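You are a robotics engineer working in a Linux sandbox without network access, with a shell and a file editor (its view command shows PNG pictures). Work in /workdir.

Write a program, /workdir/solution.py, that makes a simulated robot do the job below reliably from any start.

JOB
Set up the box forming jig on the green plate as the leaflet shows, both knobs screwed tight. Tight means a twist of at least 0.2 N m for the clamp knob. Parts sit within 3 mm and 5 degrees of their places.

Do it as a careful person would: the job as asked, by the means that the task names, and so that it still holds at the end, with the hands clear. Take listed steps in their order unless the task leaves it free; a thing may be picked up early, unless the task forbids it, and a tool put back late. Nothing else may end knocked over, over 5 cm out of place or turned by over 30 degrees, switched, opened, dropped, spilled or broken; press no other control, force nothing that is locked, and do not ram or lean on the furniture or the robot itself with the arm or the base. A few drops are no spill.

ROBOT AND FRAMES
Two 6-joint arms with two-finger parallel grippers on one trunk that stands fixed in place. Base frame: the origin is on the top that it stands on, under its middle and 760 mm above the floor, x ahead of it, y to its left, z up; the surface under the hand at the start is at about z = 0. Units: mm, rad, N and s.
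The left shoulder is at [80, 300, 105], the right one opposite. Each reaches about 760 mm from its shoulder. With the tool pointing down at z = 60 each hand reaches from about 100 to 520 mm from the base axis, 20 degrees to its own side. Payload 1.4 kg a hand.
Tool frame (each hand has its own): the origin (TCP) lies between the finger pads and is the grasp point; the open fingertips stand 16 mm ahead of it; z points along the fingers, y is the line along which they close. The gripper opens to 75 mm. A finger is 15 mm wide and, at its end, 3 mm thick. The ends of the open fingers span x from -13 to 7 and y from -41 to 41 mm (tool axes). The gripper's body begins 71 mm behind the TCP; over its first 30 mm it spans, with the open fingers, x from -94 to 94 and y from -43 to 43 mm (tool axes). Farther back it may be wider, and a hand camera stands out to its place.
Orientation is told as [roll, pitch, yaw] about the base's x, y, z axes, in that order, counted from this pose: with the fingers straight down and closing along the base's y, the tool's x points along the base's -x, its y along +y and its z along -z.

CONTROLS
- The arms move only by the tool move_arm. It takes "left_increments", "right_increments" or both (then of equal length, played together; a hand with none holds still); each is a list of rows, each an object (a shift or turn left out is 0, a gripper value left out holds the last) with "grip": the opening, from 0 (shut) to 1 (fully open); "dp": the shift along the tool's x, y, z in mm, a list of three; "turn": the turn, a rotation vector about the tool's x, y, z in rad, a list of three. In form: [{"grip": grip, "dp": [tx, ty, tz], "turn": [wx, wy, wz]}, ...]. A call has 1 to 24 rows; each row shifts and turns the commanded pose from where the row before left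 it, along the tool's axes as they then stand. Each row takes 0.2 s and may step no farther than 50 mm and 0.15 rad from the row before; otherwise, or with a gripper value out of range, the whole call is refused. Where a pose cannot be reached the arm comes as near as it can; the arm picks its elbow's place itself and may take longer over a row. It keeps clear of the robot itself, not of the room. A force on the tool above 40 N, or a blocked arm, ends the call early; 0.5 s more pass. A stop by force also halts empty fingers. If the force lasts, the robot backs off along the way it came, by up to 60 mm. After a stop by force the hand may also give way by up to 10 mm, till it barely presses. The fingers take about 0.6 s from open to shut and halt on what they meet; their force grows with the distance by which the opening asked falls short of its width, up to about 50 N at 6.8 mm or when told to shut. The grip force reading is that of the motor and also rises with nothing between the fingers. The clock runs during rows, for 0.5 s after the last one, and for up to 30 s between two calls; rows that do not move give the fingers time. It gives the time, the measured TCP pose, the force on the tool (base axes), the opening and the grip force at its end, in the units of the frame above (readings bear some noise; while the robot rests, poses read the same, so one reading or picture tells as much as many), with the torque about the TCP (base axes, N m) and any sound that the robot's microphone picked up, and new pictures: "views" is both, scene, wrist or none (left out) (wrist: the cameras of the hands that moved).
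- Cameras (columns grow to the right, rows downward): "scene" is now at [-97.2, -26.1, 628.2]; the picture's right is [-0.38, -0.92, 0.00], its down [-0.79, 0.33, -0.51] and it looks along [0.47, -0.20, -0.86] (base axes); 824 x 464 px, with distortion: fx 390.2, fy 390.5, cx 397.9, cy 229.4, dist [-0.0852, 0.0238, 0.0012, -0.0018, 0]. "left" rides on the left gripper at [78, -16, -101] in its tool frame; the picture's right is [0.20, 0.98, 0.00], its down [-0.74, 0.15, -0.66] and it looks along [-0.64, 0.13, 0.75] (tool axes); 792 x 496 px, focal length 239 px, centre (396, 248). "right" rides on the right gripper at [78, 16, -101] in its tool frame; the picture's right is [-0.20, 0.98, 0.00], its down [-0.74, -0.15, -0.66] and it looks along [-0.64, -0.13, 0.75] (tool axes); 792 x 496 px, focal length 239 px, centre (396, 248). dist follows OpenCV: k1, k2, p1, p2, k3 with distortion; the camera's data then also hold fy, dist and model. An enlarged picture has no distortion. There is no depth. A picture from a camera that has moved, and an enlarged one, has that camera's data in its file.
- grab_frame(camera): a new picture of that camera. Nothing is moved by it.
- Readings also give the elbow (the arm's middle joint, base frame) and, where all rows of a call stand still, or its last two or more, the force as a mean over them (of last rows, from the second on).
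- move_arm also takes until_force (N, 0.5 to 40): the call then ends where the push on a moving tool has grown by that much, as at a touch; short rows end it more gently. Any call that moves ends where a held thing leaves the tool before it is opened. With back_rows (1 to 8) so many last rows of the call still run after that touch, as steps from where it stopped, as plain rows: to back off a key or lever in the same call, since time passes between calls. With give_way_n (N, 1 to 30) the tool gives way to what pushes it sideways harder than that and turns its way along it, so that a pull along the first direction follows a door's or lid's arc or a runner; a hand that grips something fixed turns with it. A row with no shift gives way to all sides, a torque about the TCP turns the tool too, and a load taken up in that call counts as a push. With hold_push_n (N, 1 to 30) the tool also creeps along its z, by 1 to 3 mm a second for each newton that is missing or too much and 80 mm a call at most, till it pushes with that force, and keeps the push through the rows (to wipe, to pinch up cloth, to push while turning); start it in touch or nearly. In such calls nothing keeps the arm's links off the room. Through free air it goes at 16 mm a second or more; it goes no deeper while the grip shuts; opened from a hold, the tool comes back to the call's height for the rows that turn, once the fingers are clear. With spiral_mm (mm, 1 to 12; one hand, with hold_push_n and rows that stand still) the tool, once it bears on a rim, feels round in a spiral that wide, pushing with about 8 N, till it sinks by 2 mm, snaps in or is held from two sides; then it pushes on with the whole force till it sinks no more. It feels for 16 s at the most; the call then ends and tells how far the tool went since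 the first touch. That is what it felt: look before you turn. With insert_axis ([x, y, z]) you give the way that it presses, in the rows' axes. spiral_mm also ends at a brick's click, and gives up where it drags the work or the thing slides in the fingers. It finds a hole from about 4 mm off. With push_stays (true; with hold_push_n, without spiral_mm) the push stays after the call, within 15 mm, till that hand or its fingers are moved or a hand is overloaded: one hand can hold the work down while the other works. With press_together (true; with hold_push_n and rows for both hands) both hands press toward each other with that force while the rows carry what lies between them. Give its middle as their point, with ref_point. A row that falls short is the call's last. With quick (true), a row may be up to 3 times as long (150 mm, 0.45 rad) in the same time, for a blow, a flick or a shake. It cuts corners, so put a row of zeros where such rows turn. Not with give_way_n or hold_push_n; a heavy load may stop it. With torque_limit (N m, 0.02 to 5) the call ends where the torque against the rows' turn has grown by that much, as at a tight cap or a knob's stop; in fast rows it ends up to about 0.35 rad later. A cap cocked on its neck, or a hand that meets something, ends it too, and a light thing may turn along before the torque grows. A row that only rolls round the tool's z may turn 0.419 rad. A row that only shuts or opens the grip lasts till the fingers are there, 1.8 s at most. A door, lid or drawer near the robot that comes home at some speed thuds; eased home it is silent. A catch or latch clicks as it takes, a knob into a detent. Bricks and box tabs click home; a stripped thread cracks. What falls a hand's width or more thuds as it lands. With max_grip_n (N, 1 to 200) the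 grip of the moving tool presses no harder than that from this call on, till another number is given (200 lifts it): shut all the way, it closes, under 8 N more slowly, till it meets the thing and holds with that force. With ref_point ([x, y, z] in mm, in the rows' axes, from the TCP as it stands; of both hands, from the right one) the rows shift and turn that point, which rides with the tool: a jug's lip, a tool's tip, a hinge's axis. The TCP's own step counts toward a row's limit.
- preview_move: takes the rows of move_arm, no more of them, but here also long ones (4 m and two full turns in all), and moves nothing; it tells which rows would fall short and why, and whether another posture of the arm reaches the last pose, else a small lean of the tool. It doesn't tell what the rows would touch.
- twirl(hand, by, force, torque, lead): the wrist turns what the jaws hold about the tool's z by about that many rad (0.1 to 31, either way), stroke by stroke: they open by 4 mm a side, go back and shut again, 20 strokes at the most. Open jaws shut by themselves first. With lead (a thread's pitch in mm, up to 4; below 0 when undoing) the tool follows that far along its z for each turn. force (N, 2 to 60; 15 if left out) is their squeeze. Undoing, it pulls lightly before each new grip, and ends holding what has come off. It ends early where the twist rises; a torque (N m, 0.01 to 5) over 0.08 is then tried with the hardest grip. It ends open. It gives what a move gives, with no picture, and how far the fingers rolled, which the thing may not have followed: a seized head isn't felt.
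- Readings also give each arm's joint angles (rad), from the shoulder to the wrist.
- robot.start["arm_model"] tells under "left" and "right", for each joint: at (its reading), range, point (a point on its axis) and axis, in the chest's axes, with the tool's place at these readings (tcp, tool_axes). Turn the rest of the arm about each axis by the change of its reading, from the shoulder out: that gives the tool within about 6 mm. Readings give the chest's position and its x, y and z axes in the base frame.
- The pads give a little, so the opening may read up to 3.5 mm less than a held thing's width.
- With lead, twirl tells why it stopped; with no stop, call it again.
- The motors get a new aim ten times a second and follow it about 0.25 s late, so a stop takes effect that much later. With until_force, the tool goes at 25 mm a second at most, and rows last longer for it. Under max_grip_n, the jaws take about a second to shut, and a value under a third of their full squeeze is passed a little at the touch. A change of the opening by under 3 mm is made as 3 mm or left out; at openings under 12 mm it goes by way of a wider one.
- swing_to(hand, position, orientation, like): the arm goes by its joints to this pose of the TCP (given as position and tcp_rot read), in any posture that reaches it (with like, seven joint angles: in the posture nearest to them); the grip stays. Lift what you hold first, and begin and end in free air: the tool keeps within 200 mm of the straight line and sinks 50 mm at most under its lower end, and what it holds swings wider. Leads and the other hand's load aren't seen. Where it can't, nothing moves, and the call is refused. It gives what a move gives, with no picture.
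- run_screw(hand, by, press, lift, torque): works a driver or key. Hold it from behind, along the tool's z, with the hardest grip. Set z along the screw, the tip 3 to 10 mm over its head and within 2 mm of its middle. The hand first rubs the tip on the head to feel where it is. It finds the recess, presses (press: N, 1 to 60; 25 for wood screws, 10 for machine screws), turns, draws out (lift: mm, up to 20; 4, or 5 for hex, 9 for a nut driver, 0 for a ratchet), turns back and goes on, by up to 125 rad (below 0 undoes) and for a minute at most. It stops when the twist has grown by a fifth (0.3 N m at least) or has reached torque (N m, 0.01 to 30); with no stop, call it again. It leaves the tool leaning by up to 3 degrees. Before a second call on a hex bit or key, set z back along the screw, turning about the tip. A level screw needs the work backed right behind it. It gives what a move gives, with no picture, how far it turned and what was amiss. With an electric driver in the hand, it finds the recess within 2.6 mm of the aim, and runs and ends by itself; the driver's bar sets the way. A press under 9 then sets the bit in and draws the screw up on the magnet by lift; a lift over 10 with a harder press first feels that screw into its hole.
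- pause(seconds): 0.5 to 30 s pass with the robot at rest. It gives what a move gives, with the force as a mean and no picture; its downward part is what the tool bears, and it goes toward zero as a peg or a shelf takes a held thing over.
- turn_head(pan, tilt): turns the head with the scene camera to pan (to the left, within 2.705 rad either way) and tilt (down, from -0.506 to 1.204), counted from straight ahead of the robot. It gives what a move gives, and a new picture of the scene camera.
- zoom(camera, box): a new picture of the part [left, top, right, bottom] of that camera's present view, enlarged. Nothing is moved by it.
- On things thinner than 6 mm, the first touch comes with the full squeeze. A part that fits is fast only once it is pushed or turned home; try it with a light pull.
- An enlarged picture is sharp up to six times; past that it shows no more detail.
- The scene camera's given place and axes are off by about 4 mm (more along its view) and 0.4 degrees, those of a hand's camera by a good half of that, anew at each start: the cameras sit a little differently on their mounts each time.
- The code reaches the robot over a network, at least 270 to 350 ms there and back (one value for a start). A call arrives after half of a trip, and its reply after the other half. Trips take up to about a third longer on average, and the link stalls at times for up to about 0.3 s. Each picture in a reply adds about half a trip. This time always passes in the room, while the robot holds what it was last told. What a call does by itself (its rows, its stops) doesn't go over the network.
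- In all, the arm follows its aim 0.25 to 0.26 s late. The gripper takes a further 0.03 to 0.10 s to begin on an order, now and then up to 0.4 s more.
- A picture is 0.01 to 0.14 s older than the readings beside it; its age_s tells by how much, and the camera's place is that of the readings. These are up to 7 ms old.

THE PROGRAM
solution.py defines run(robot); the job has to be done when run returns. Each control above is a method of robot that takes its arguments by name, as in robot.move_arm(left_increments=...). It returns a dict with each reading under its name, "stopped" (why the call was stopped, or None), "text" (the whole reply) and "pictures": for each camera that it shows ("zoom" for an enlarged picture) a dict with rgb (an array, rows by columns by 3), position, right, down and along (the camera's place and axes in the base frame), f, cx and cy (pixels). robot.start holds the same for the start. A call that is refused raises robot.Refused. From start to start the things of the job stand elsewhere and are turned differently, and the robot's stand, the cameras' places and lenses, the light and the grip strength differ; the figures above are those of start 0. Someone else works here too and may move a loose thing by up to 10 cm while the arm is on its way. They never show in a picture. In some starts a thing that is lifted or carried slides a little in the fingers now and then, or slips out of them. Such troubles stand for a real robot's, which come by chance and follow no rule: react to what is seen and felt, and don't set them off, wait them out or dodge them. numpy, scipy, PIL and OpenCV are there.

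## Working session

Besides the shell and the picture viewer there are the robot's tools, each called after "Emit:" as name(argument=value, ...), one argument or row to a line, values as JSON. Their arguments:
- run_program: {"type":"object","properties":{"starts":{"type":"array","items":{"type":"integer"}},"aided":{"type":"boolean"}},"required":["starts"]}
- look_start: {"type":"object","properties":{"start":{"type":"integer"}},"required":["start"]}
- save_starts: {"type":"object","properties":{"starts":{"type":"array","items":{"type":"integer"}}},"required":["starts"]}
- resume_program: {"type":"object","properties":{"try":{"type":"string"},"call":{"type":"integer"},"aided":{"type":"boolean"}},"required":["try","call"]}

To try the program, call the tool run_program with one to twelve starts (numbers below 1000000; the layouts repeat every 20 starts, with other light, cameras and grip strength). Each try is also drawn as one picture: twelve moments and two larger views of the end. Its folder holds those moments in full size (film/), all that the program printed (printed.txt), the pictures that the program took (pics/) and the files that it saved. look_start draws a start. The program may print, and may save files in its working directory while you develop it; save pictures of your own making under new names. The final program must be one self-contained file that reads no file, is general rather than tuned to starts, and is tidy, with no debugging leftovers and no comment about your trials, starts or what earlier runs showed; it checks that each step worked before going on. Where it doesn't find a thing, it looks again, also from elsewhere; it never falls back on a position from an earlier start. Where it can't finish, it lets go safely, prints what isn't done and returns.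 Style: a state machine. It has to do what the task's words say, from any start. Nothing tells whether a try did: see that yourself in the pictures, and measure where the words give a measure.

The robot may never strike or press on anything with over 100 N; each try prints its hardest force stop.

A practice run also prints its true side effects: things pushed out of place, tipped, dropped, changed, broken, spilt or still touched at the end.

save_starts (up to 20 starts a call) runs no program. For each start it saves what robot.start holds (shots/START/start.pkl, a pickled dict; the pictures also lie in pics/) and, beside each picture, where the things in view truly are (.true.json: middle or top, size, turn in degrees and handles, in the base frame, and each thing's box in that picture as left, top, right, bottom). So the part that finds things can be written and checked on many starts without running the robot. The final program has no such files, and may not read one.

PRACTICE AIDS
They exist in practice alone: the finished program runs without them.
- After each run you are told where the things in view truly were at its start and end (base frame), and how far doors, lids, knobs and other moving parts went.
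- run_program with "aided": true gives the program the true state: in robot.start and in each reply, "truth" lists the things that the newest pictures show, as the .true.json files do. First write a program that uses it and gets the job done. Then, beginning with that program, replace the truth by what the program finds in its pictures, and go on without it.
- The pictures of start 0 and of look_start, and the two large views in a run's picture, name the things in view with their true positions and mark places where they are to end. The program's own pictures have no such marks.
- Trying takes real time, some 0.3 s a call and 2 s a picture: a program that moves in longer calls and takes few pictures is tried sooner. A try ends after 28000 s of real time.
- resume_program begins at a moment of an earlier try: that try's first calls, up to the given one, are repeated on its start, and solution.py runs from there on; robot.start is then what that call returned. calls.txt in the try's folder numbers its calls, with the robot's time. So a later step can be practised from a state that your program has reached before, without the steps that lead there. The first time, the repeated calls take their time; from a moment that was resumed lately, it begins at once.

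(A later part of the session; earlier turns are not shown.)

```bash
cd /workdir && cat src/a_geom.py src/b_shapes.py
```

```text
"""Sets up the box forming jig: corner blocks, side fences, clamp knobs, former block, creasing stick.

Every part is found by fitting its model to the pictures. The hand cameras tell where a hand truly is
and how it holds a part. A state machine takes the parts in the leaflet's order and checks each step.
Units are mm, rad, N and s; a pose is a 4 x 4 matrix.
"""
import functools
import itertools
import math

import cv2
import numpy as np
from scipy.linalg import block_diag, eigh
from scipy.ndimage import gaussian_filter1d
from scipy.spatial import ConvexHull
from scipy.spatial.transform import Rotation

DEG = math.pi / 180
DOWN = np.diag([-1.0, 1.0, -1.0])
UP = np.array([0.0, 0.0, 1.0])
HANDS = ('left', 'right')


# ---------------------------------------------------------------- poses

def rotation(vector):
    return cv2.Rodrigues(np.asarray(vector, float))[0]


def rotation_vector(matrix):
    return Rotation.from_matrix(matrix).as_rotvec()


def upright(matrix):
    """The rotation nearest to a matrix of rounded numbers."""
    left, _, right = np.linalg.svd(np.asarray(matrix, float))
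    return left @ right


def pose(matrix=None, place=(0, 0, 0)):
    result = np.eye(4)
    if matrix is not None:
        result[:3, :3] = matrix
    result[:3, 3] = place
    return result


def flat(x, y, z=0.0, yaw=0.0):
    return pose(rotation([0, 0, yaw]), [x, y, z])


def hand_down(x, y, z, yaw=0.0):
    return flat(x, y, z, yaw) @ pose(DOWN)


def inverse(frame):
    return pose(frame[:3, :3].T, -frame[:3, :3].T @ frame[:3, 3])


def carry(frame, points):
    return np.asarray(points, float) @ frame[:3, :3].T + frame[:3, 3]


def nudged(frame, twist):
    """The pose shifted by twist[:3] and turned about its own origin by twist[3:], in the outer axes."""
    return pose(rotation(twist[3:]) @ frame[:3, :3], frame[:3, 3] + twist[:3])


def raised(frame, height):
    return pose(frame[:3, :3], frame[:3, 3] + UP * height)


def swivelled(frame, angle):
    return nudged(frame, np.array([0, 0, 0, 0, 0, angle]))


def difference(frame, origin):
    """The twist that nudges origin to frame."""
    return np.concatenate([frame[:3, 3] - origin[:3, 3], rotation_vector(frame[:3, :3] @ origin[:3, :3].T)])


def between(start, end, share):
    return nudged(start, difference(end, start) * share)


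def yaw_of(frame):
    return math.atan2(frame[1, 0], frame[0, 0])


def tilt_of(frame):
    return math.acos(np.clip(frame[2, 2], -1, 1))


def wrap(angle, period=2 * math.pi):
    return (angle + period / 2) % period - period / 2


def length(vector):
    return float(np.linalg.norm(vector))


def unit(vectors):
    vectors = np.asarray(vectors, float)
    return vectors / np.maximum(np.linalg.norm(vectors, axis=-1, keepdims=True), 1e-9)


def spread(xy, z, tilt, yaw):
    """Covariance of a twist from deviations in mm and degrees."""
    return np.diag(np.array([xy, xy, z, tilt * DEG, tilt * DEG, yaw * DEG]) ** 2)


def levered(doubt, lever):
    """The covariance of the same twist, told for a point at the end of this lever."""
    mapping = np.eye(6)
    mapping[:3, 3:] = np.cross(lever, np.eye(3))
    return mapping @ doubt @ mapping.T


# ---------------------------------------------------------------- models of the things

# For each colour, one or more ranges of hue (degrees), saturation and the logarithm of brightness.
ANY = (-180, 540)
COLOURS = {'green': [((115, 170), (0.15, 0.6), (3.3, 5.4))],
           'orange': [((10, 28), (0.3, 0.9), (3.2, 5.6))],
           'blue': [((190, 222), (0.15, 0.55), (4.7, 5.6))],
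           'red': [((-9, 9), (0.4, 1), (3.7, 5.6))],
           'yellow': [((35, 56), (0.5, 1), (3.5, 5.6))],
           'bright': [(ANY, (0, 0.13), (4.6, 5.6))],
           'paper': [(ANY, (0, 0.2), (4.85, 5.6))],
           'dark': [(ANY, (0, 0.17), (0, 4.5)), (ANY, (0, 0.36), (0, 3.8))],
           'hole': [(ANY, (0, 1), (0, 4.2))]}


def lattice(x, y, z):
    return np.stack(np.meshgrid(x, y, z), -1).reshape(-1, 3).astype(float)


def circle(radius, z, count):
    turns = np.arange(count) * 2 * math.pi / count
    return np.column_stack([radius * np.cos(turns), radius * np.sin(turns), np.full(count, z)])


class Shape:
    """Convex solids, which hide what lies behind them, and the lines and spots of colour that a camera can see."""
    sunk = -np.inf

    def __init__(self):
        self.solids, self.corners, self.lathes = [], np.zeros((0, 3)), np.zeros((0, 6))
        self.lines, self.spots = np.zeros((0, 14)), np.zeros((0, 7))

    def solid(self, points):
        points = np.asarray(points, float)
        middle = points.mean(0)
        planes = np.unique(ConvexHull(points).equations.round(5), axis=0)
        self.solids.append((planes, middle, np.linalg.norm(points - middle, axis=1).max(), points))
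        self.corners = np.concatenate([self.corners, points])

    def box(self, x, y, z):
        self.solid([(a, b, c) for a in x for b in y for c in z])

    def post(self, x, y, radius, z):
        self.solid(np.concatenate([circle(radius, height, 12) + [x, y, 0] for height in z]))

    def add(self, points, directions, faces, weight, stripe=0.0):
        columns = [points, directions, [stripe, weight], faces[0], faces[1]]
        columns = [np.broadcast_to(column, (len(points), np.shape(column)[-1])) for column in columns]
        self.lines = np.concatenate([self.lines, np.concatenate(columns, 1)])

    def line(self, start, end, faces, weight=1.0, stripe=0.0, pitch=3.0):
        start, end = np.asarray(start, float), np.asarray(end, float)
        count = max(2, round(length(end - start) / pitch))
        shares = (np.arange(count) + 1.0) / (count + 1)
        self.add(start + shares[:, None] * (end - start), unit(end - start), faces, weight, stripe)

    def ring(self, x, y, z, radius, facing=1, weight=1.0, wall=False, pitch=2.0):
        out = circle(1, 0, max(12, round(2 * math.pi * radius / pitch)))
        self.add([x, y, z] + radius * out, np.cross(UP, out), (UP * facing, out if wall else UP * facing), weight)

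    def prism(self, outline, low, high, weights=(1.0, 1.0, 1.0), pitch=3.0):
        """The top, upright and bottom edges of an outline that runs anticlockwise."""
        outline = [np.array([x, y, 0.0]) for x, y in outline]
        sides = [unit(np.cross(b - a, UP)) for a, b in zip(outline, outline[1:] + outline[:1])]
        for i, (a, b) in enumerate(zip(outline, outline[1:] + outline[:1])):
            edges = ((a + UP * high, b + UP * high, UP), (a + UP * low, a + UP * high, sides[i - 1]),
                     (a + UP * low, b + UP * low, -UP))
            for (start, end, other), weight in zip(edges, weights):
                if weight:
                    self.line(start, end, (sides[i], other), weight, pitch=pitch)

    def lathe(self, x, y, profile, weight=1.0):
        """A turned surface given as (z, radius) pairs; its outline depends on the viewpoint."""
        z = np.arange(profile[0][0] + 0.5, profile[-1][0], 0.05 if len(profile) > 2 else 1.0)
        radius = np.interp(z, *np.transpose(profile))
        slope = gaussian_filter1d(np.gradient(radius, z), 4, mode='nearest')
        self.lathes = np.concatenate([self.lathes, np.transpose(np.broadcast_arrays(x, y, z, radius, slope, weight))])

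    def paint(self, colour, points, normals):
        points = np.asarray(points, float)
        number = np.full((len(points), 1), list(COLOURS).index(colour))
        columns = [points, np.broadcast_to(normals, points.shape), number]
        self.spots = np.concatenate([self.spots, np.concatenate(columns, 1)])

    def paint_round(self, colour, radius, heights):
        points = np.concatenate([circle(radius, z, 10) for z in heights])
        self.paint(colour, points, unit(points * [1, 1, 0]))

    def points(self):
        return np.concatenate([self.corners, self.lines[::3, :3]])

    def outermost(self):
        return self.corners[ConvexHull(self.corners).vertices]

    def colour(self):
        return np.bincount(self.spots[:, 6].astype(int)).argmax()

    def join(self, other, frame):
        """Adds another shape at this pose, which must be upright if that shape has turned surfaces."""
        for _, _, _, points in other.solids:
            self.solid(carry(frame, points))
        lines, spots, lathes = other.lines.copy(), other.spots.copy(), other.lathes.copy()
        for table, vectors in ((lines, (3, 8, 11)), (spots, (3,)), (lathes, ())):
            table[:, :3] = carry(frame, table[:, :3])
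            for i in vectors:
                table[:, i:i + 3] = table[:, i:i + 3] @ frame[:3, :3].T
        self.lines, self.spots = np.concatenate([self.lines, lines]), np.concatenate([self.spots, spots])
        self.lathes = np.concatenate([self.lathes, lathes])

    def lines_from(self, eye):
        """Rows of point, direction, stripe width and weight of the lines that face the eye."""
        toward = unit(eye - self.lines[:, :3])
        facing = np.maximum((toward * self.lines[:, 8:11]).sum(1), (toward * self.lines[:, 11:14]).sum(1))
        result = [self.lines[facing > 0.08, :8]]
        x, y, z, radius, slope, weight = self.lathes.T
        cosine = (radius + slope * (eye[2] - z)) / np.maximum(np.hypot(eye[0] - x, eye[1] - y), 1e-6)
        for side in (-1, 1) if len(z) else ():
            turn = np.arctan2(eye[1] - y, eye[0] - x) + side * np.arccos(np.clip(cosine, -1, 1))
            out = np.stack([np.cos(turn), np.sin(turn), 0 * turn], 1)
            points = np.stack([x, y, z], 1) + radius[:, None] * out
            way = unit(np.cross(out - slope[:, None] * UP, eye - points))
            rows = np.column_stack([points, way, 0 * z, weight])[np.abs(cosine) < 1]
            run = np.cumsum(np.linalg.norm(np.cross(np.diff(rows[:, :3], axis=0), unit(eye)), axis=1))
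            result.append(rows[1:][np.diff(run // 1.5, prepend=-1) > 0])
        return np.concatenate(result)


def rectangle(x, y):
    return [(-x, -y), (x, -y), (x, y), (-x, y)]


BOARD_TOP, PLATE_TOP, BLOCK_TOP, FENCE_TOP = 8.0, 8.0, 30.0, 24.0
PINS = [(a * x, b * y) for x, y in ((75, 65), (100, 40), (40, 71)) for a in (-1, 1) for b in (-1, 1)]
STUDS = [(0, -71), (0, 71)]
SOCKET = (123.6, 0)
PIN_TOP, STUD_TOP, SOCKET_TOP = 22.6, 38.5, 32.6


def plate_shape():
    shape = Shape()
    shape.box((-137, 137), (-90, 90), (0, PLATE_TOP - 0.5))
    shape.prism(rectangle(136.8, 89.7), 0, PLATE_TOP - 0.7, (0.5, 0, 0), pitch=6)
    marks = [(x, y, PLATE_TOP) for x, y in rectangle(88.7, 53.7)]
    for start, end in zip(marks, marks[1:] + marks[:1]):
        shape.line(start, end, (UP, UP), 1.5, stripe=1.5)
    shape.post(*SOCKET, 12, (PLATE_TOP, SOCKET_TOP - 0.3))
    shape.ring(*SOCKET, SOCKET_TOP, 12.05, wall=True)
    shape.ring(*SOCKET, SOCKET_TOP, 8.6)
    for places, top in ((PINS, PIN_TOP), (STUDS, STUD_TOP)):
        for x, y in places:
            shape.ring(x, y, top, 1.95)
            shape.lathe(x, y, [(PLATE_TOP + 2, 2.85), (top - 5, 2.85)], 0.5)
            shape.post(x, y, 2.6, (PLATE_TOP, top - 0.5))
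    shape.paint('green', lattice([-130, -115, 115, 130], [-82, -55, -28, 28, 55, 82], [PLATE_TOP]), UP)
    shape.paint('green', lattice([-60, 0, 60], [-30, 30], [PLATE_TOP]), UP)
    shape.paint('yellow', circle(10.3, SOCKET_TOP, 10) + [*SOCKET, 0], UP)
    return shape


def block_shape():
    shape = Shape()
    shape.box((-21.7, 21.7), (4.3, 21.7), (0, BLOCK_TOP - 0.3))
    shape.box((4.3, 21.7), (-21.7, 21.7), (0, BLOCK_TOP - 0.3))
    outer, inner = 21.76, 4.2
    outline = [(outer, -outer), (outer, outer), (-outer, outer), (-outer, inner), (inner, inner), (inner, -outer)]
    shape.prism(outline, 0, BLOCK_TOP, (1, 0.7, 0.5), pitch=2.5)
    for x, y in ((-12, 13), (13, -12)):
        shape.ring(x, y, BLOCK_TOP, 3.75)
        shape.ring(x, y, 0, 3.75, -1)
    for swap in ([0, 1, 2], [1, 0, 2]):
        for z, facing in ((0, -1), (BLOCK_TOP, 1)):
            shape.paint('orange', lattice([-19, -4, 6, 18], [7, 19], [z])[:, swap], UP * facing)
            shape.paint('hole', np.array([[-12, 13, z]] * 2)[:, swap], UP * facing)
        for points, normal in ((lattice([-18, 0, 18], [22], [5, 25]), [0, 1, 0]),
                               (lattice([-18, -4], [4], [5, 25]), [0, -1, 0]),
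                               (lattice([-22], [13], [5, 25]), [-1, 0, 0])):
            shape.paint('orange', points[:, swap], np.array(normal)[swap])
    return shape


def fence_shape():
    shape = Shape()
    shape.box((-57.7, 57.7), (-14.7, 14.7), (0, FENCE_TOP - 0.3))
    shape.prism(rectangle(57.9, 14.82), 0, FENCE_TOP - 0.2, (1, 0.5, 0.3))
    for x in (-40, 0, 40):
        shape.ring(x, 0, FENCE_TOP, 3.73)
        shape.paint('hole', [(x, 0, FENCE_TOP)] * 3, UP)
    shape.paint('bright', lattice([-53, -30, -10, 10, 30, 53], [-10, 10], [FENCE_TOP]), UP)
    for side in (-1, 1):
        shape.paint('bright', lattice([-50, 0, 50], [15 * side], [12]), [0, side, 0])
    return shape


def knob_shape():
    shape = Shape()
    shape.post(0, 0, 12, (8, 20))
    shape.post(0, 0, 8, (0, 8))
    turns = np.arange(48) * math.pi / 24
    radius = 12.92 - 0.6 * np.cos(8 * turns)
    out = np.stack([np.cos(turns), np.sin(turns), 0 * turns], 1)
    way = unit(np.cross(UP, out) * radius[:, None] + out * (4.8 * np.sin(8 * turns))[:, None])
    for z, facing, weight in ((20.2, 1, 1.0), (7.5, -1, 0.7)):
        shape.add(out * radius[:, None] + UP * z, way, (UP * facing, np.cross(way, UP)), weight)
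    shape.lathe(0, 0, [(0, 8.6), (8, 8.6)])
    shape.lathe(0, 0, [(9, 13.2), (19, 13.2)], 0.6)
    shape.ring(0, 0, 0, 8.6, -1, wall=True)
    shape.paint('dark', np.concatenate([circle(10.5, 20.2, 10), circle(5, 20.2, 4)]), UP)
    shape.paint('dark', np.concatenate([circle(11, 7.5, 8), circle(6, 0, 6)]), -UP)
    shape.paint_round('dark', 12.5, [14])
    shape.paint_round('dark', 8.6, [2])
    return shape


def former_shape():
    shape = Shape()
    shape.box((-88.4, 88.4), (-53.4, 53.4), (0, 17.7))
    shape.prism(rectangle(88.65, 53.65), 0, 18.0, (1, 0.5, 0.5), pitch=4)
    shape.box((-37, 37), (-9.4, 9.4), (18, 49))
    shape.prism(rectangle(37.4, 9.8), 18.2, 49.4, (0.3, 0.2, 0.5), pitch=4)
    shape.paint('blue', lattice([-82, -60, 60, 82], [-47, -16, 16, 47], [18]), UP)
    shape.paint('red', lattice(np.linspace(-32, 32, 5), [-4, 4], [50]), UP)
    return shape


def stick_shape():
    """Where it stands upright, its tip is sunk in a cup or in the socket."""
    shape = Shape()
    shape.sunk = 12.0
    shape.solid([*circle(4.6, 0.3, 12), *circle(7.6, 6, 12), *circle(7.6, 78, 12)])
    shape.solid([*circle(10, 78, 12), *circle(10, 94, 12), *circle(5, 100, 12)])
    dome = [(94 + 7.7 * math.sin(turn), 10.5 * math.cos(turn)) for turn in np.linspace(0, math.pi / 2, 30)]
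    shape.lathe(0, 0, [(0, 5), (6, 8), (70, 8), (78, 10.5), *dome])
    out = circle(1, 0, 32)
    shape.add(5 * out, np.cross(UP, out), (-UP, unit(2 * out - 0.8 * UP)), 2.0)
    shape.paint_round('yellow', 5.5, [10, 28, 40, 52, 64])
    shape.paint_round('yellow', 8, [80, 97])
    return shape


def leaflet_shape():
    """A sheet with eight panels that leans back, away from its lower edge."""
    sheet, shape, leaning = Shape(), Shape(), pose(rotation([0, -60 * DEG, 0])) @ flat(151, 0)
    sheet.prism(rectangle(151, 210.6), -1, 0, (1, 0, 0), pitch=8)
    for x in (118.5, -12.5, -144):
        sheet.line((x, -201.5, 0), (x, 201.5, 0), (UP, UP), 0.5, pitch=12)
    for y in np.linspace(-201.5, 201.5, 5):
        sheet.line((-144, y, 0), (118.5, y, 0), (UP, UP), 0.5, pitch=12)
    sheet.paint('paper', lattice([-132, -30, -2, 85], [-186, -135, -85, -34, 16, 67, 117, 168, 205], [0]), UP)
    sheet.paint('green', lattice([34, 44], [130, 140, 150, 160, 170], [0]), UP)
    shape.join(sheet, leaning)
    shape.solid([*carry(leaning, lattice([-151, 151], [-213, 213], [-0.5])), *lattice([190], [-213, 213], [0])])
    return shape


SHAPES = {'plate': plate_shape(), 'block': block_shape(), 'fence': fence_shape(), 'knob': knob_shape(),
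          'former': former_shape(), 'stick': stick_shape(), 'leaflet': leaflet_shape()}


def stand_shape(feet):
    """The head's pole and the feet of the arms."""
    shape = Shape()
    shape.post(0, 0, 55, (0, 25))
    shape.solid([*circle(30, 0, 12), *circle(30, 300, 12) - [100, 0, 0]])
    for x, y, _ in feet:
        shape.box((x - 38, x + 38), (y - 102, y + 102), (0, 12))
        shape.post(x, y, 46, (0, 130))
    return shape


def finger_points(opening, side):
    z = np.array([16, 12, 8, 4, 0, -5, -11, -18, -26, -35, -45, -55, -66])
    back, thick = np.interp(-z, [-16, 43, 66], [-7, -49, -70]), np.interp(-z, [-16, 11, 55], [3, 9, 27])
    return np.concatenate([np.column_stack([7 + share * (back - 7), side * (opening / 2 + outer * thick), z])
                           for share in np.linspace(0, 1, 5) for outer in (0, 1)])


def hand_points(opening):
    """Points all over the fingers, the gripper's body, its camera and the wrist, in the tool's frame."""
    wide = max(45, opening / 2 + 29)
    rings = [circle(radius, z, 16) - [44, 0, 0] for radius, z in ((50, -100), (70, -145), (70, -200))]
    return np.concatenate([finger_points(opening, -1), finger_points(opening, 1), *rings,
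                           lattice(np.linspace(-94, 10, 9), np.linspace(-wide, wide, 9), [-67]),
                           lattice([-94], np.linspace(-wide, wide, 7), [-77, -87, -97]),
                           lattice(np.linspace(20, 102, 6), np.linspace(-32, 32, 5), [-90])])


def hand_shape(opening):
    """What the hand hides from its own camera."""
    shape = Shape()
    for side in (-1, 1):
        shape.solid(np.concatenate([finger_points(opening + wider, side) for wider in (-1.5, 4)]) + [0.5, 0, 1.5])
    shape.box((-94, 11), (-opening / 2 - 32, opening / 2 + 32), (-170, -66))
    return shape
```

```bash
cd /workdir && cat src/c_fit.py src/f_find.py
```

```text
# ---------------------------------------------------------------- pictures and model fitting

class Picture:
    """A picture without distortion. Pixel coordinates count from the middle of the first pixel."""

    def __init__(self, data):
        self.rgb = np.ascontiguousarray(data['rgb'])
        self.f, self.centre = data['f'], np.array([data['cx'], data['cy']]) - 0.5
        self.size = np.array(self.rgb.shape[1::-1])
        if data.get('dist') is not None:
            lens = np.array([[self.f, 0, self.centre[0]], [0, data.get('fy', self.f), self.centre[1]], [0, 0, 1]])
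            plain = lens.copy()
            plain[1, 1] = self.f
            self.rgb = cv2.undistort(self.rgb, lens, np.asarray(data['dist'], float), None, plain)
        self.told = pose(upright(np.transpose([data['right'], data['down'], data['along']])), data['position'])
        self.smooth = cv2.GaussianBlur(self.rgb.astype(np.float32), (0, 0), 0.7)
        self.distances, self.hues = {}, None

    def project(self, local):
        return self.centre + self.f * local[..., :2] / np.maximum(local[..., 2:], 1.0)

    def rays(self, pixels):
        plane = (np.asarray(pixels, float) - self.centre) / self.f
        return np.concatenate([plane, np.ones(plane.shape[:-1] + (1,))], -1)

    def contains(self, pixels, margin=0):
        return np.all((pixels >= margin) & (pixels <= self.size - 1 - margin), -1)

    def sample(self, pixels, image=None):
        image = self.smooth if image is None else image
        rows = pixels.reshape(len(pixels), -1, 2).astype(np.float32)
        values = cv2.remap(image, rows, None, cv2.INTER_LINEAR, borderMode=cv2.BORDER_REPLICATE)
        return values.reshape(pixels.shape[:-1] + image.shape[2:])

    def colours(self):
        """For each of COLOURS, how well each pixel of the picture at half its size matches it."""
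        if self.hues is None:
            hue, saturation, value = cv2.split(cv2.cvtColor(self.smooth[::2, ::2] + 20, cv2.COLOR_RGB2HSV))
            values = (np.where(hue > 340, hue - 360, hue), saturation, np.log(value - 17))

            def match(ranges):
                return np.prod([np.clip(1 + np.minimum(value - low, high - value) / soft, 0, 1)
                                for value, (low, high), soft in zip(values, ranges, (7, 0.12, 0.3))], 0)

            self.hues = np.array([np.max([match(ranges) for ranges in colour], 0) for colour in COLOURS.values()])
        return self.hues

    def edge_distances(self, shrink):
        """Quarter pixels to the nearest edge of each of eight directions, in the picture shrunk by this factor."""
        if shrink not in self.distances:
            image = self.smooth
            if shrink > 1:
                image = cv2.GaussianBlur(image, (0, 0), 0.6 * shrink)[::shrink, ::shrink]
            level = cv2.GaussianBlur(image.mean(2), (0, 0), 3) + 25
            xx = xy = yy = 0
            for channel in cv2.split(image):
                gx, gy = (cv2.Sobel(channel, cv2.CV_32F, 1 - i, i) / level for i in (0, 1))
                xx, xy, yy = xx + gx * gx, xy + gx * gy, yy + gy * gy
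            angle, power = 0.5 * np.arctan2(2 * xy, xx - yy), np.sqrt(xx + yy) * 1000
            steps = [np.clip(power * trig(angle), -3e4, 3e4).astype(np.int16) for trig in (np.cos, np.sin)]
            rows, columns = np.nonzero(cv2.Canny(*steps, 260, 480, L2gradient=True))
            maps = self.distances[shrink] = np.ones((8,) + angle.shape, np.uint8)
            for i, blank in enumerate(maps):
                blank[rows, columns] = np.abs(wrap(angle[rows, columns] - i * math.pi / 8, math.pi)) > 0.33
                maps[i] = np.minimum(4 * cv2.distanceTransform(blank, cv2.DIST_L2, 3), 255).round()
        return self.distances[shrink]


def mosaic(overview, closeups):
    """One large picture from a camera's whole view and enlarged parts of it."""
    whole = Picture(overview)
    scale = closeups[0]['f'] / whole.f
    size = tuple(int(pixels * scale) for pixels in whole.size)
    centre, canvas = whole.centre * scale, np.zeros(size[::-1] + (3,), np.uint8)
    for part in [whole] + [Picture(closeup) for closeup in closeups]:
        ratio = closeups[0]['f'] / part.f
        mapping = np.column_stack([np.eye(2) * ratio, centre - part.centre * ratio])
        cv2.warpAffine(part.rgb, mapping, size, canvas, cv2.INTER_LINEAR, cv2.BORDER_TRANSPARENT)
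    return Picture({**closeups[0], 'rgb': canvas, 'cx': centre[0] + 0.5, 'cy': centre[1] + 0.5})


class Body:
    """A shape at a pose. A camera is a body without a shape."""

    def __init__(self, shape, frame):
        self.shape, self.pose = shape, frame


def hidden(eye, points, bodies):
    """Which of the points lie behind one of the bodies, seen from the eye."""
    result = np.zeros(len(points), bool)
    ends = points + unit(eye - points) * 1.2
    for body in bodies:
        back = inverse(body.pose)
        start = carry(back, eye)
        ways = carry(back, ends) - start
        for planes, middle, radius, _ in body.shape.solids:
            share = np.clip(ways @ (middle - start) / (ways * ways).sum(1), 0, 1)
            near = np.flatnonzero(np.linalg.norm(start + ways * share[:, None] - middle, axis=1) < radius)
            if len(near):
                rate = ways[near] @ planes[:, :3].T
                rate[np.abs(rate) < 1e-9] = 1e-9
                cut = -(planes[:, :3] @ start + planes[:, 3]) / rate
                enter = np.where(rate < 0, cut, 0).max(1)
                leave = np.where(rate > 0, cut, 1).min(1)
                result[near] |= enter < leave
    return result


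class Sight:
    """The lines of one body that one picture should show, and the edges found near them."""

    def __init__(self, picture, camera, body, blockers):
        self.picture, self.camera, self.body = picture, camera, body
        eye = camera.pose[:3, 3]
        lines = body.shape.lines_from(carry(inverse(body.pose), eye))
        lines = lines[(lines[:, 2] > body.shape.sunk) | (tilt_of(body.pose) > 20 * DEG)]
        local = carry(inverse(camera.pose) @ body.pose, lines[:, :3])
        lines = lines[(local[:, 2] > 25) & picture.contains(picture.project(local), 4)]
        self.lines = lines[~hidden(eye, carry(body.pose, lines[:, :3]), blockers)]
        self.weight = self.lines[:, 7]
        self.found = self.strength = self.pixels = self.normal = self.scale = self.sure = None

    def locate(self):
        """Pixels of the lines, and their rates of change with the twists of the body and of the camera."""
        world = carry(self.body.pose, self.lines[:, :3])
        axes = self.camera.pose[:3, :3]
        local = (world - self.camera.pose[:3, 3]) @ axes
        depth = np.maximum(local[:, 2], 1.0)
        rate = (axes.T[None, :2] - local[:, :2, None] / depth[:, None, None] * axes[:, 2]) \
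            * (self.picture.f / depth)[:, None, None]
        rates = {}
        for mover, sign in ((self.body, 1), (self.camera, -1)):
            lever = (world - mover.pose[:3, 3])[:, None]
            rates[mover] = sign * np.concatenate([rate, np.cross(lever, rate)], 2)
        return self.picture.project(local), rates

    def aim(self):
        self.pixels, rates = self.locate()
        rate = rates[self.body][:, :, :3]
        along = unit(np.einsum('nij,nj->ni', rate, self.lines[:, 3:6] @ self.body.pose[:3, :3].T))
        self.normal = np.stack([-along[:, 1], along[:, 0]], 1)
        self.scale = np.linalg.norm(np.einsum('ni,nij->nj', self.normal, rate), axis=1)
        return along, rate

    def measure(self, reach):
        """Finds the four strongest edges, or bright stripes, within reach pixels across each line."""
        along, rate = self.aim()
        stripe = self.lines[:, 6] > 0
        across = np.cross(self.lines[:, 3:6], UP) @ self.body.pose[:3, :3].T
        width = np.abs(np.einsum('ni,nij,nj->n', self.normal, rate, across)) * self.lines[:, 6]
        step = np.where(stripe, np.maximum(width / 2.5, 0.7), np.maximum(1.0, reach / 16))
        count = int(min(reach, 16)) + 4
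        offsets = np.arange(-count, count + 1)[None] * step[:, None]
        grid = self.pixels[:, None, None] + offsets[:, :, None, None] * self.normal[:, None, None] \
            + np.array([-1.5, 0, 1.5])[None, None, :, None] * along[:, None, None]
        patch = self.picture.sample(grid)
        profile = patch.mean(2)
        level = profile.mean(2)
        level = (level[:, :-6] + level[:, 6:]) / 2 + 25
        change = np.linalg.norm(profile[:, 4:-2] - profile[:, 2:-4], axis=2) / level
        sideways = np.linalg.norm(patch[:, 3:-3, 2] - patch[:, 3:-3, 0], axis=2) / level * 0.67
        white = profile.min(2)
        glare = stripe & (np.median(white, axis=1) > 150)
        self.weight = self.lines[:, 7] * ~glare
        ridge = (white[:, 2:-4] + white[:, 3:-3] + white[:, 4:-2]) / 3
        response = np.where(stripe[:, None], (ridge - (white[:, :-6] + white[:, 6:]) / 2) / level, change)
        clean = np.where(stripe[:, None], (ridge - np.maximum(white[:, :-6], white[:, 6:])) / level - 0.04,
                         change - 0.8 * sideways)
        before, middle, after = response[:, :-2], response[:, 1:-1], response[:, 2:]
        power = np.where((middle >= before) & (middle > after), np.maximum(clean[:, 1:-1] - 0.025, 0), 0)
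        fine = 0.5 * (before - after) / np.minimum(before - 2 * middle + after, -1e-6)
        place = offsets[:, 4:-4] + np.clip(fine, -0.5, 0.5) * step[:, None]
        best = np.argsort(-power, axis=1)[:, :4]
        power = np.take_along_axis(power, best, 1)
        self.found = np.take_along_axis(place, best, 1)
        self.strength = power / (power + 0.08)

    def match(self, pixels, tolerance):
        """For each line: how far its edge lies across it, how sure that edge is, and the noise, in pixels."""
        noise = np.hypot(0.5, 0.22 * self.scale)
        gap = self.found - ((pixels - self.pixels) * self.normal).sum(1)[:, None]
        votes = self.strength * np.exp(-0.5 * gap ** 2 / (tolerance ** 2 + noise ** 2)[:, None])
        total = votes.sum(1) + 1e-9
        return (votes * gap).sum(1) / total, total / (total + 0.15), noise


class Fit:
    """Moves bodies and cameras until the models lie on the edges in the pictures.

    doubts gives the covariance of each pose that may move. Blockers only hide things, riders do so from the camera.
    """

    def __init__(self, views, bodies, doubts, blockers=(), riders=()):
        self.views, self.bodies, self.blockers, self.riders = views, list(bodies), list(blockers), riders
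        self.free, self.origin = list(doubts), [body.pose for body in doubts]
        self.prior = np.linalg.inv(block_diag(*doubts.values()))
        self.information, self.sights, self.score = self.prior, [], 0.0

    def sight_all(self):
        self.sights = []
        for picture, camera in self.views:
            riding = [Body(rider.shape, camera.pose @ rider.pose) for rider in self.riders]
            for body in self.bodies:
                sight = Sight(picture, camera, body, self.bodies + self.blockers + riding)
                if len(sight.lines):
                    self.sights.append(sight)

    def jacobian(self, sight):
        pixels, rates = sight.locate()
        blank = np.zeros((len(pixels), 2, 6))
        return pixels, np.concatenate([rates.get(body, blank) for body in self.free], 2)

    def place(self, twists):
        for body, origin, twist in zip(self.free, self.origin, twists.reshape(-1, 6)):
            body.pose = nudged(origin, twist)

    def twists(self):
        return np.concatenate([difference(body.pose, origin) for body, origin in zip(self.free, self.origin)])

    def search(self, keep):
        """Rough search through the whole doubt; gives the best few twists that differ clearly."""
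        random = np.random.default_rng(0)
        root = np.linalg.cholesky(np.linalg.inv(self.prior))
        share = max(1, sum(len(sight.lines) for sight in self.sights) // 260)
        terms = []
        for sight in self.sights:
            sight.aim()
            pixels, rates = self.jacobian(sight)
            heading = np.arctan2(sight.normal[:, 1], sight.normal[:, 0])
            bins = np.round(heading / (math.pi / 8)).astype(int) % 8
            terms.append((sight.picture, pixels[::share], rates[::share] @ root, bins[::share], sight.weight[::share]))
        rates = np.concatenate([term[2] for term in terms])
        metric = np.einsum('nij,nik->jk', rates, rates) / len(rates)
        sizes, modes = np.linalg.eigh(metric)
        sizes = np.sqrt(np.maximum(sizes, 1e-9))
        shrink = int(np.clip(sizes[-1] // 14, 1, 4))

        def merit(samples, blur):
            total = np.zeros(len(samples))
            for picture, pixels, rate, bins, weight in terms:
                maps = picture.edge_distances(shrink)
                moved = (pixels[None] + (samples @ modes.T @ rate.reshape(-1, len(sizes)).T)
                         .reshape(len(samples), -1, 2)) / shrink + 0.5
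                column = np.clip(moved[..., 0].astype(int), 0, maps.shape[2] - 1)
                row = np.clip(moved[..., 1].astype(int), 0, maps.shape[1] - 1)
                total += (1 / (1 + (maps[bins[None], row, column] * (shrink / 4 / blur)) ** 2)) @ weight
            return total / sum(term[4].sum() for term in terms) - 0.004 * (samples ** 2).sum(1)

        def leaders(samples, merits, count, apart):
            chosen = []
            for i in np.argsort(-merits)[:400]:
                if all(length((samples[i] - samples[j]) * sizes) > apart for j in chosen):
                    chosen.append(i)
                    if len(chosen) == count:
                        break
            return samples[chosen]

        blur = max(2.0, sizes[-1] / 5)
        samples = random.standard_normal((3000, len(sizes))) * np.where(sizes > blur, 1.3, 0.5)
        best = leaders(samples, merit(samples, blur), 12, 2 * blur)
        for _ in range(5):
            jitter = np.minimum(0.6, 0.8 * blur / sizes)
            samples = best[:, None] + random.standard_normal((len(best), 90, len(sizes))) * jitter
            samples[:, 0] = best
            blur = max(1.5 * shrink, blur * 0.7)
            merits = merit(samples.reshape(-1, len(sizes)), blur).reshape(len(best), -1)
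            best = samples[np.arange(len(best)), merits.argmax(1)]
        return leaders(best, merits.max(1), keep, 3 * blur) @ modes.T @ root.T, 2.0 * shrink

    def refine(self, tolerance):
        for stage in (tolerance, tolerance / 2, tolerance / 5):
            self.sight_all()
            for sight in self.sights:
                sight.measure(3 * stage + 4)
            for narrowing in (1.0, 0.8, 0.6, 0.4):
                self.information, pull = self.prior.copy(), -self.prior @ self.twists()
                self.score = 0.0
                for sight in self.sights:
                    pixels, rates = self.jacobian(sight)
                    gap, sure, noise = sight.match(pixels, stage * narrowing)
                    rows = np.einsum('ni,nij->nj', sight.normal, rates)
                    weight = sight.weight * sure / (noise ** 2 + 0.3 * (stage * narrowing) ** 2) / 4
                    self.information += rows.T @ (rows * weight[:, None])
                    pull += rows.T @ (weight * gap)
                    self.score += (sight.weight * (sure - 0.25)).sum()
                self.place(self.twists() + np.linalg.solve(self.information, pull))
        twists = self.twists()
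        self.score -= twists @ self.prior @ twists

    def solve(self, tries=3, tolerance=3.0):
        """With tries, searches first and refines that many candidates; without, refines from where things are."""
        self.sight_all()
        starts = [self.twists()]
        if tries and self.sights:
            starts, tolerance = self.search(tries)
        results = []
        for start in starts:
            self.place(start)
            self.refine(tolerance)
            results.append((self.score, self.twists(), self.information, self.sights))
        self.score, twists, self.information, self.sights = max(results, key=lambda result: result[0])
        self.place(twists)
        for sight in self.sights:
            sight.sure = sight.match(sight.locate()[0], 0.5)[1]
        return self

    def support(self, *bodies):
        """The share of the visible lines of these bodies, or of all, that lie on an edge, and how many are visible."""
        found = total = 0.0
        for sight in self.sights:
            if sight.body in bodies or not bodies:
                found += (sight.weight * sight.sure).sum()
                total += sight.weight.sum()
        return found / max(total, 1e-9), total

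    def closure(self, body):
        """The support of a body's lines in the direction in which it is weakest; a mere band or shadow has little."""
        found, total = np.zeros((2, 2)), np.eye(2) * 0.5
        for sight in self.sights:
            if sight.body is body:
                found += (sight.normal.T * sight.weight * sight.sure) @ sight.normal
                total += (sight.normal.T * sight.weight) @ sight.normal
        return eigh(found, total)[0][0]

    def covariance(self, body):
        i = 6 * self.free.index(body)
        return np.linalg.inv(self.information)[i:i + 6, i:i + 6]




# ---------------------------------------------------------------- finding things

def resting(turn, height):
    return pose(rotation(np.array(turn) * DEG), [0, 0, height])


# The ways in which each thing can lie on level ground; the first is the right way up.
RESTS = {'plate': [np.eye(4)], 'leaflet': [np.eye(4)], 'former': [np.eye(4)],
         'block': [np.eye(4), resting([0, 90, 0], 22), resting([63.64, -63.64, 0], 12.7)],
         'fence': [np.eye(4), resting([90, 0, 0], 15), resting([0, 90, 0], 58)],
         'knob': [np.eye(4), resting([0, 90, 0], 13.7), resting([180, 0, 0], 20.5)],
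         'stick': [np.eye(4), resting([0, 88.4, 0], 7.85)]}
SMALL = ('knob', 'stick')
BENCH = np.array([[60, -680], [560, 480]])


def nearest_rest(kind, frame):
    """The way of lying that comes nearest to this pose in the slope of the part's axis, and the angle between them."""
    rest = min(RESTS[kind], key=lambda rest: abs(tilt_of(frame) - tilt_of(rest)))
    return rest, abs(tilt_of(frame) - tilt_of(rest))


def doubt_of(kind, frame, *deviations):
    """The covariance of a part's pose; a knob's lobes may stand anywhere round its axis."""
    spin = np.append([0, 0, 0], frame[:3, 2]) * 13 * DEG * (kind == 'knob')
    return spread(*deviations) + np.outer(spin, spin)


class Finder:
    """Looks for things anywhere in a picture: by colour first, then by outline, then by an exact fit."""
    SURE = 0.57
    LIKELY = {'plate': 0.37, 'leaflet': 0.33, 'block': 0.4, 'fence': 0.5, 'knob': 0.37, 'former': 0.45, 'stick': 0.42}
    DOUBTS = {'plate': (10, 0.1, 0.02, 2), 'leaflet': (8, 3, 1, 2)}

    def __init__(self, picture, camera):
        self.picture, self.camera = picture, camera
        self.colours, self.known = picture.colours().copy(), []
        self.random = np.random.default_rng(1)

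    def explain(self, body, covers=False):
        """Leaves a body's own colours out of the search, or all that it covers above the height of a part."""
        self.known.append(body)
        spots = body.shape.spots
        for planes, _, _, points in body.shape.solids:
            own = spots[(spots[:, :3] @ planes[:, :3].T + planes[:, 3]).max(1) < 1.5, 6]
            if covers and len(own):
                points = np.maximum(points, [-np.inf, -np.inf, 22])
            local = carry(inverse(self.camera.pose) @ body.pose, points)
            if local[:, 2].max() > 20:
                pixels = np.clip(self.picture.project(local[local[:, 2] > 10]), -2e4, 2e4)
                hull = cv2.convexHull(np.round(pixels / 2).astype(np.int32))
                for layer in range(len(COLOURS)) if covers else np.unique(own).astype(int):
                    cv2.fillConvexPoly(self.colours[layer], hull, 0)

    def cells(self, local):
        cells = (self.picture.project(local) / 2 + 0.5).astype(int)
        _, rows, columns = self.colours.shape
        return np.clip(cells[..., 1], 0, rows - 1), np.clip(cells[..., 0], 0, columns - 1)

    def tint(self, shape, frames):
        """How well the spots of colour that face the camera match the picture, for each pose."""
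        local = inverse(self.camera.pose) @ frames
        turn = np.swapaxes(local[:, :3, :3], 1, 2)
        points = shape.spots[:, :3] @ turn + local[:, None, :3, 3]
        facing = np.clip(-((shape.spots[:, 3:6] @ turn) * unit(points)).sum(2), 0, 0.5)
        facing *= 0.3 + np.maximum(frames[:, 2, :3] @ shape.spots[:, 3:6].T, 0)
        match = self.colours[(shape.spots[:, 6].astype(int),) + self.cells(points)]
        return (match * facing).sum(1) / (facing.sum(1) + 1e-6)

    def halo(self, shape, frames):
        """How much of the shape's main colour lies just outside it, for each pose."""
        local = inverse(self.camera.pose) @ frames
        points = shape.outermost @ np.swapaxes(local[:, :3, :3], 1, 2) + local[:, None, :3, 3]
        ways = circle(1, 0, 14)
        outermost = (self.picture.project(points) @ ways[:, :2].T).argmax(1)
        around = np.take_along_axis(points, outermost[..., None], 1) + 6 * ways
        return self.colours[(shape.colour(),) + self.cells(around)].mean(1)

    def looks(self, shape, frames):
        batches = np.array_split(frames, len(frames) // 300 + 1)
        return np.concatenate([self.tint(shape, batch) * (1 - 0.7 * self.halo(shape, batch)) for batch in batches])

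    def outline(self, shape, frames, blur):
        """How well the lines that face the camera lie on edges, for each pose."""
        if not len(shape.lines):
            return np.ones(len(frames))
        lines = shape.lines[::len(shape.lines) // 110 + 1]
        local = inverse(self.camera.pose) @ frames
        turn = np.swapaxes(local[:, :3, :3], 1, 2)
        points = lines[:, :3] @ turn + local[:, None, :3, 3]
        facing = np.minimum(*(((lines[:, i:i + 3] @ turn) * points).sum(2) for i in (8, 11))) < 0
        way = self.picture.project(points + lines[:, 3:6] @ turn) - self.picture.project(points)
        bins = np.round(np.arctan2(way[..., 0], -way[..., 1]) / (math.pi / 8)).astype(int) % 8
        apart = self.picture.edge_distances(2)[(bins,) + self.cells(points)] / 2 * points[..., 2] / self.picture.f
        weight = facing * lines[:, 7]
        return (weight / (1 + (apart / blur) ** 2)).sum(1) / (weight.sum(1) + 1e-6)

    def guesses(self, shape, rest, ground, lean, count=20000):
        """Random poses that put a spot of the shape on a pixel of its colour."""
        colour = shape.colour()
        spots = carry(rest, shape.spots[shape.spots[:, 6] == colour, :3]) + UP * ground
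        rows, columns = np.nonzero(self.colours[colour] > 0.5)
        rays = self.picture.rays(np.column_stack([columns, rows]) * 2) @ self.camera.pose[:3, :3].T
        eye = self.camera.pose[:3, 3]
        places = eye[:2] + rays[:, :2] * (spots[:, 2].mean() - eye[2]) / np.minimum(rays[:, 2:], -1e-3)
        rays = rays[np.all((places > BENCH[0]) & (places < BENCH[1]), 1)]
        if not len(rays):
            return np.zeros((0, 4, 4))
        rays, spots = (table[self.random.integers(len(table), size=count)] for table in (rays, spots))
        yaws, leans = self.random.uniform(-math.pi, math.pi, count), self.random.normal(0, lean, (2, count))
        frames = spins(0, leans[0]) @ spins(1, leans[1]) @ spins(2, yaws)
        frames[:, :3, 3] = eye + rays * (spots[:, 2:] - eye[2]) / rays[:, 2:] \
            - np.einsum('nij,nj->ni', frames[:, :3, :3], spots - UP * ground)
        return frames @ rest

    def candidates(self, shape, rest, ground, lean, rocks, keep):
        """The best few poses near this way of lying. A thing that rocks may hang over an edge."""
        frames = self.guesses(shape, rest, ground, lean * rocks)
        frames = frames[np.argsort(-self.looks(shape, frames))[:5000]]
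        size, middle = np.ptp(shape.corners, axis=0).max() / 2, np.append(shape.corners.mean(0), 1)

        def merit(poses, blur):
            leaning = 1 - poses[:, 2, :3] @ rest[2, :3]
            outlines = [self.outline(shape, batch, blur) for batch in np.array_split(poses, len(poses) // 300 + 1)]
            return self.looks(shape, poses) * np.concatenate(outlines) * (1 - 0.8 * leaning)

        def leaders(poses, merits, count):
            chosen = []
            while len(chosen) < count and merits.max(initial=0) > 0.05:
                chosen.append(merits.argmax())
                near = np.linalg.norm((poses - poses[chosen[-1]]) @ middle, axis=1) < 0.4 * size
                alike = (poses[:, :3, :3] * poses[chosen[-1], :3, :3]).sum((1, 2)) > 2.5
                merits = np.where(near & alike, 0, merits)
            return poses[chosen]

        step = 2 + size / 10
        best = leaders(frames, merit(frames, step), 50)
        if not len(best):
            return best
        for _ in range(9):
            turn = min(step / size, 0.3)
            jitter = self.random.standard_normal((len(best), 30, 5)) * [step, step, turn * rocks, turn * rocks, turn]
            jitter *= np.linspace(0, 1.2, 30)[:, None]
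            moves = spins(0, jitter[..., 2]) @ spins(1, jitter[..., 3]) @ spins(2, jitter[..., 4])
            centres = (best @ middle)[:, None, :3]
            turned = (moves[..., :3, :3] @ centres[..., None])[..., 0]
            moves[..., :3, 3] = centres - turned + jitter[..., :3] * [1, 1, 0]
            frames, step = moves @ best[:, None], max(0.75 * step, 1.0)
            merits = merit(frames.reshape(-1, 4, 4), step + 1).reshape(len(best), -1)
            best = frames[np.arange(len(best)), merits.argmax(1)]
        return leaders(best, merits.max(1), keep)

    def afloat(self, shape, frame, ground):
        """The pose moved along the line of sight until the shape no longer lies in what is under it."""
        way = unit(self.camera.pose[:3, 3] - frame[:3, 3])
        frames = np.array([pose(None, way * distance) @ frame for distance in range(0, 70, 3)])
        return frames[np.argmax(ground.gap(frames, shape.points(), 0) > -6)]

    def quality(self, kind, body, fit):
        """How sure a fit is. A small part's outline allows more than one tilt, so a level one counts for more."""
        odd = min(nearest_rest(kind, body.pose)[1] / (20 * DEG), 1) if kind in SMALL else 0
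        seen, looks = fit.support(body)[1], self.looks(body.shape, body.pose[None])[0]
        return fit.closure(body) * seen / (seen + 6) * math.sqrt(looks) * (1 - 0.2 * odd)

    def find(self, kind, count, shape=None, ground=None, ghosts=()):
        """The poses of up to count things of this kind, the surest first.

        Loose things come with their ground. Ghosts are places where a part was thought to be, but was not.
        """
        shape, loose, fits, chosen = shape or SHAPES[kind], ground is not None, [], []
        attempts = [(rest, lean * DEG) for leans in ((0, 11), (16,)) for rest in RESTS[kind] for lean in leans]
        for number, (rest, lean) in enumerate(attempts, 1):
            rocks = loose and (lean > 0 or kind not in SMALL)
            deviations = self.DOUBTS.get(kind, (3, 4, 5, 8) if rocks else (3, 1 if kind == 'stick' else 4, 0.3, 8))
            for frame in self.candidates(shape, rest, 6 * loose, lean, rocks, 3 * (count - len(chosen)) + 2):
                body = Body(shape, self.afloat(shape, frame, ground) if loose else frame)
                doubt = doubt_of(kind, frame, *deviations)
                fit = Fit([(self.picture, self.camera)], [body], {body: doubt}, self.known).solve(2 if loose else 5)
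                fits.append((body, fit))
            while fits and len(chosen) < count:
                haunted = np.array([sum(length(body.pose[:3, 3] - ghost) < 20 for ghost in ghosts) for body, _ in fits])
                qualities = [self.quality(kind, body, fit) for body, fit in fits] - 0.08 * haunted
                if max(qualities) < (self.SURE if number < len(attempts) else self.LIKELY[kind]):
                    break
                chosen.append(fits.pop(int(np.argmax(qualities)))[0])
                self.explain(chosen[-1])
            if len(chosen) == count:
                break
        return [body.pose for body in chosen]
```

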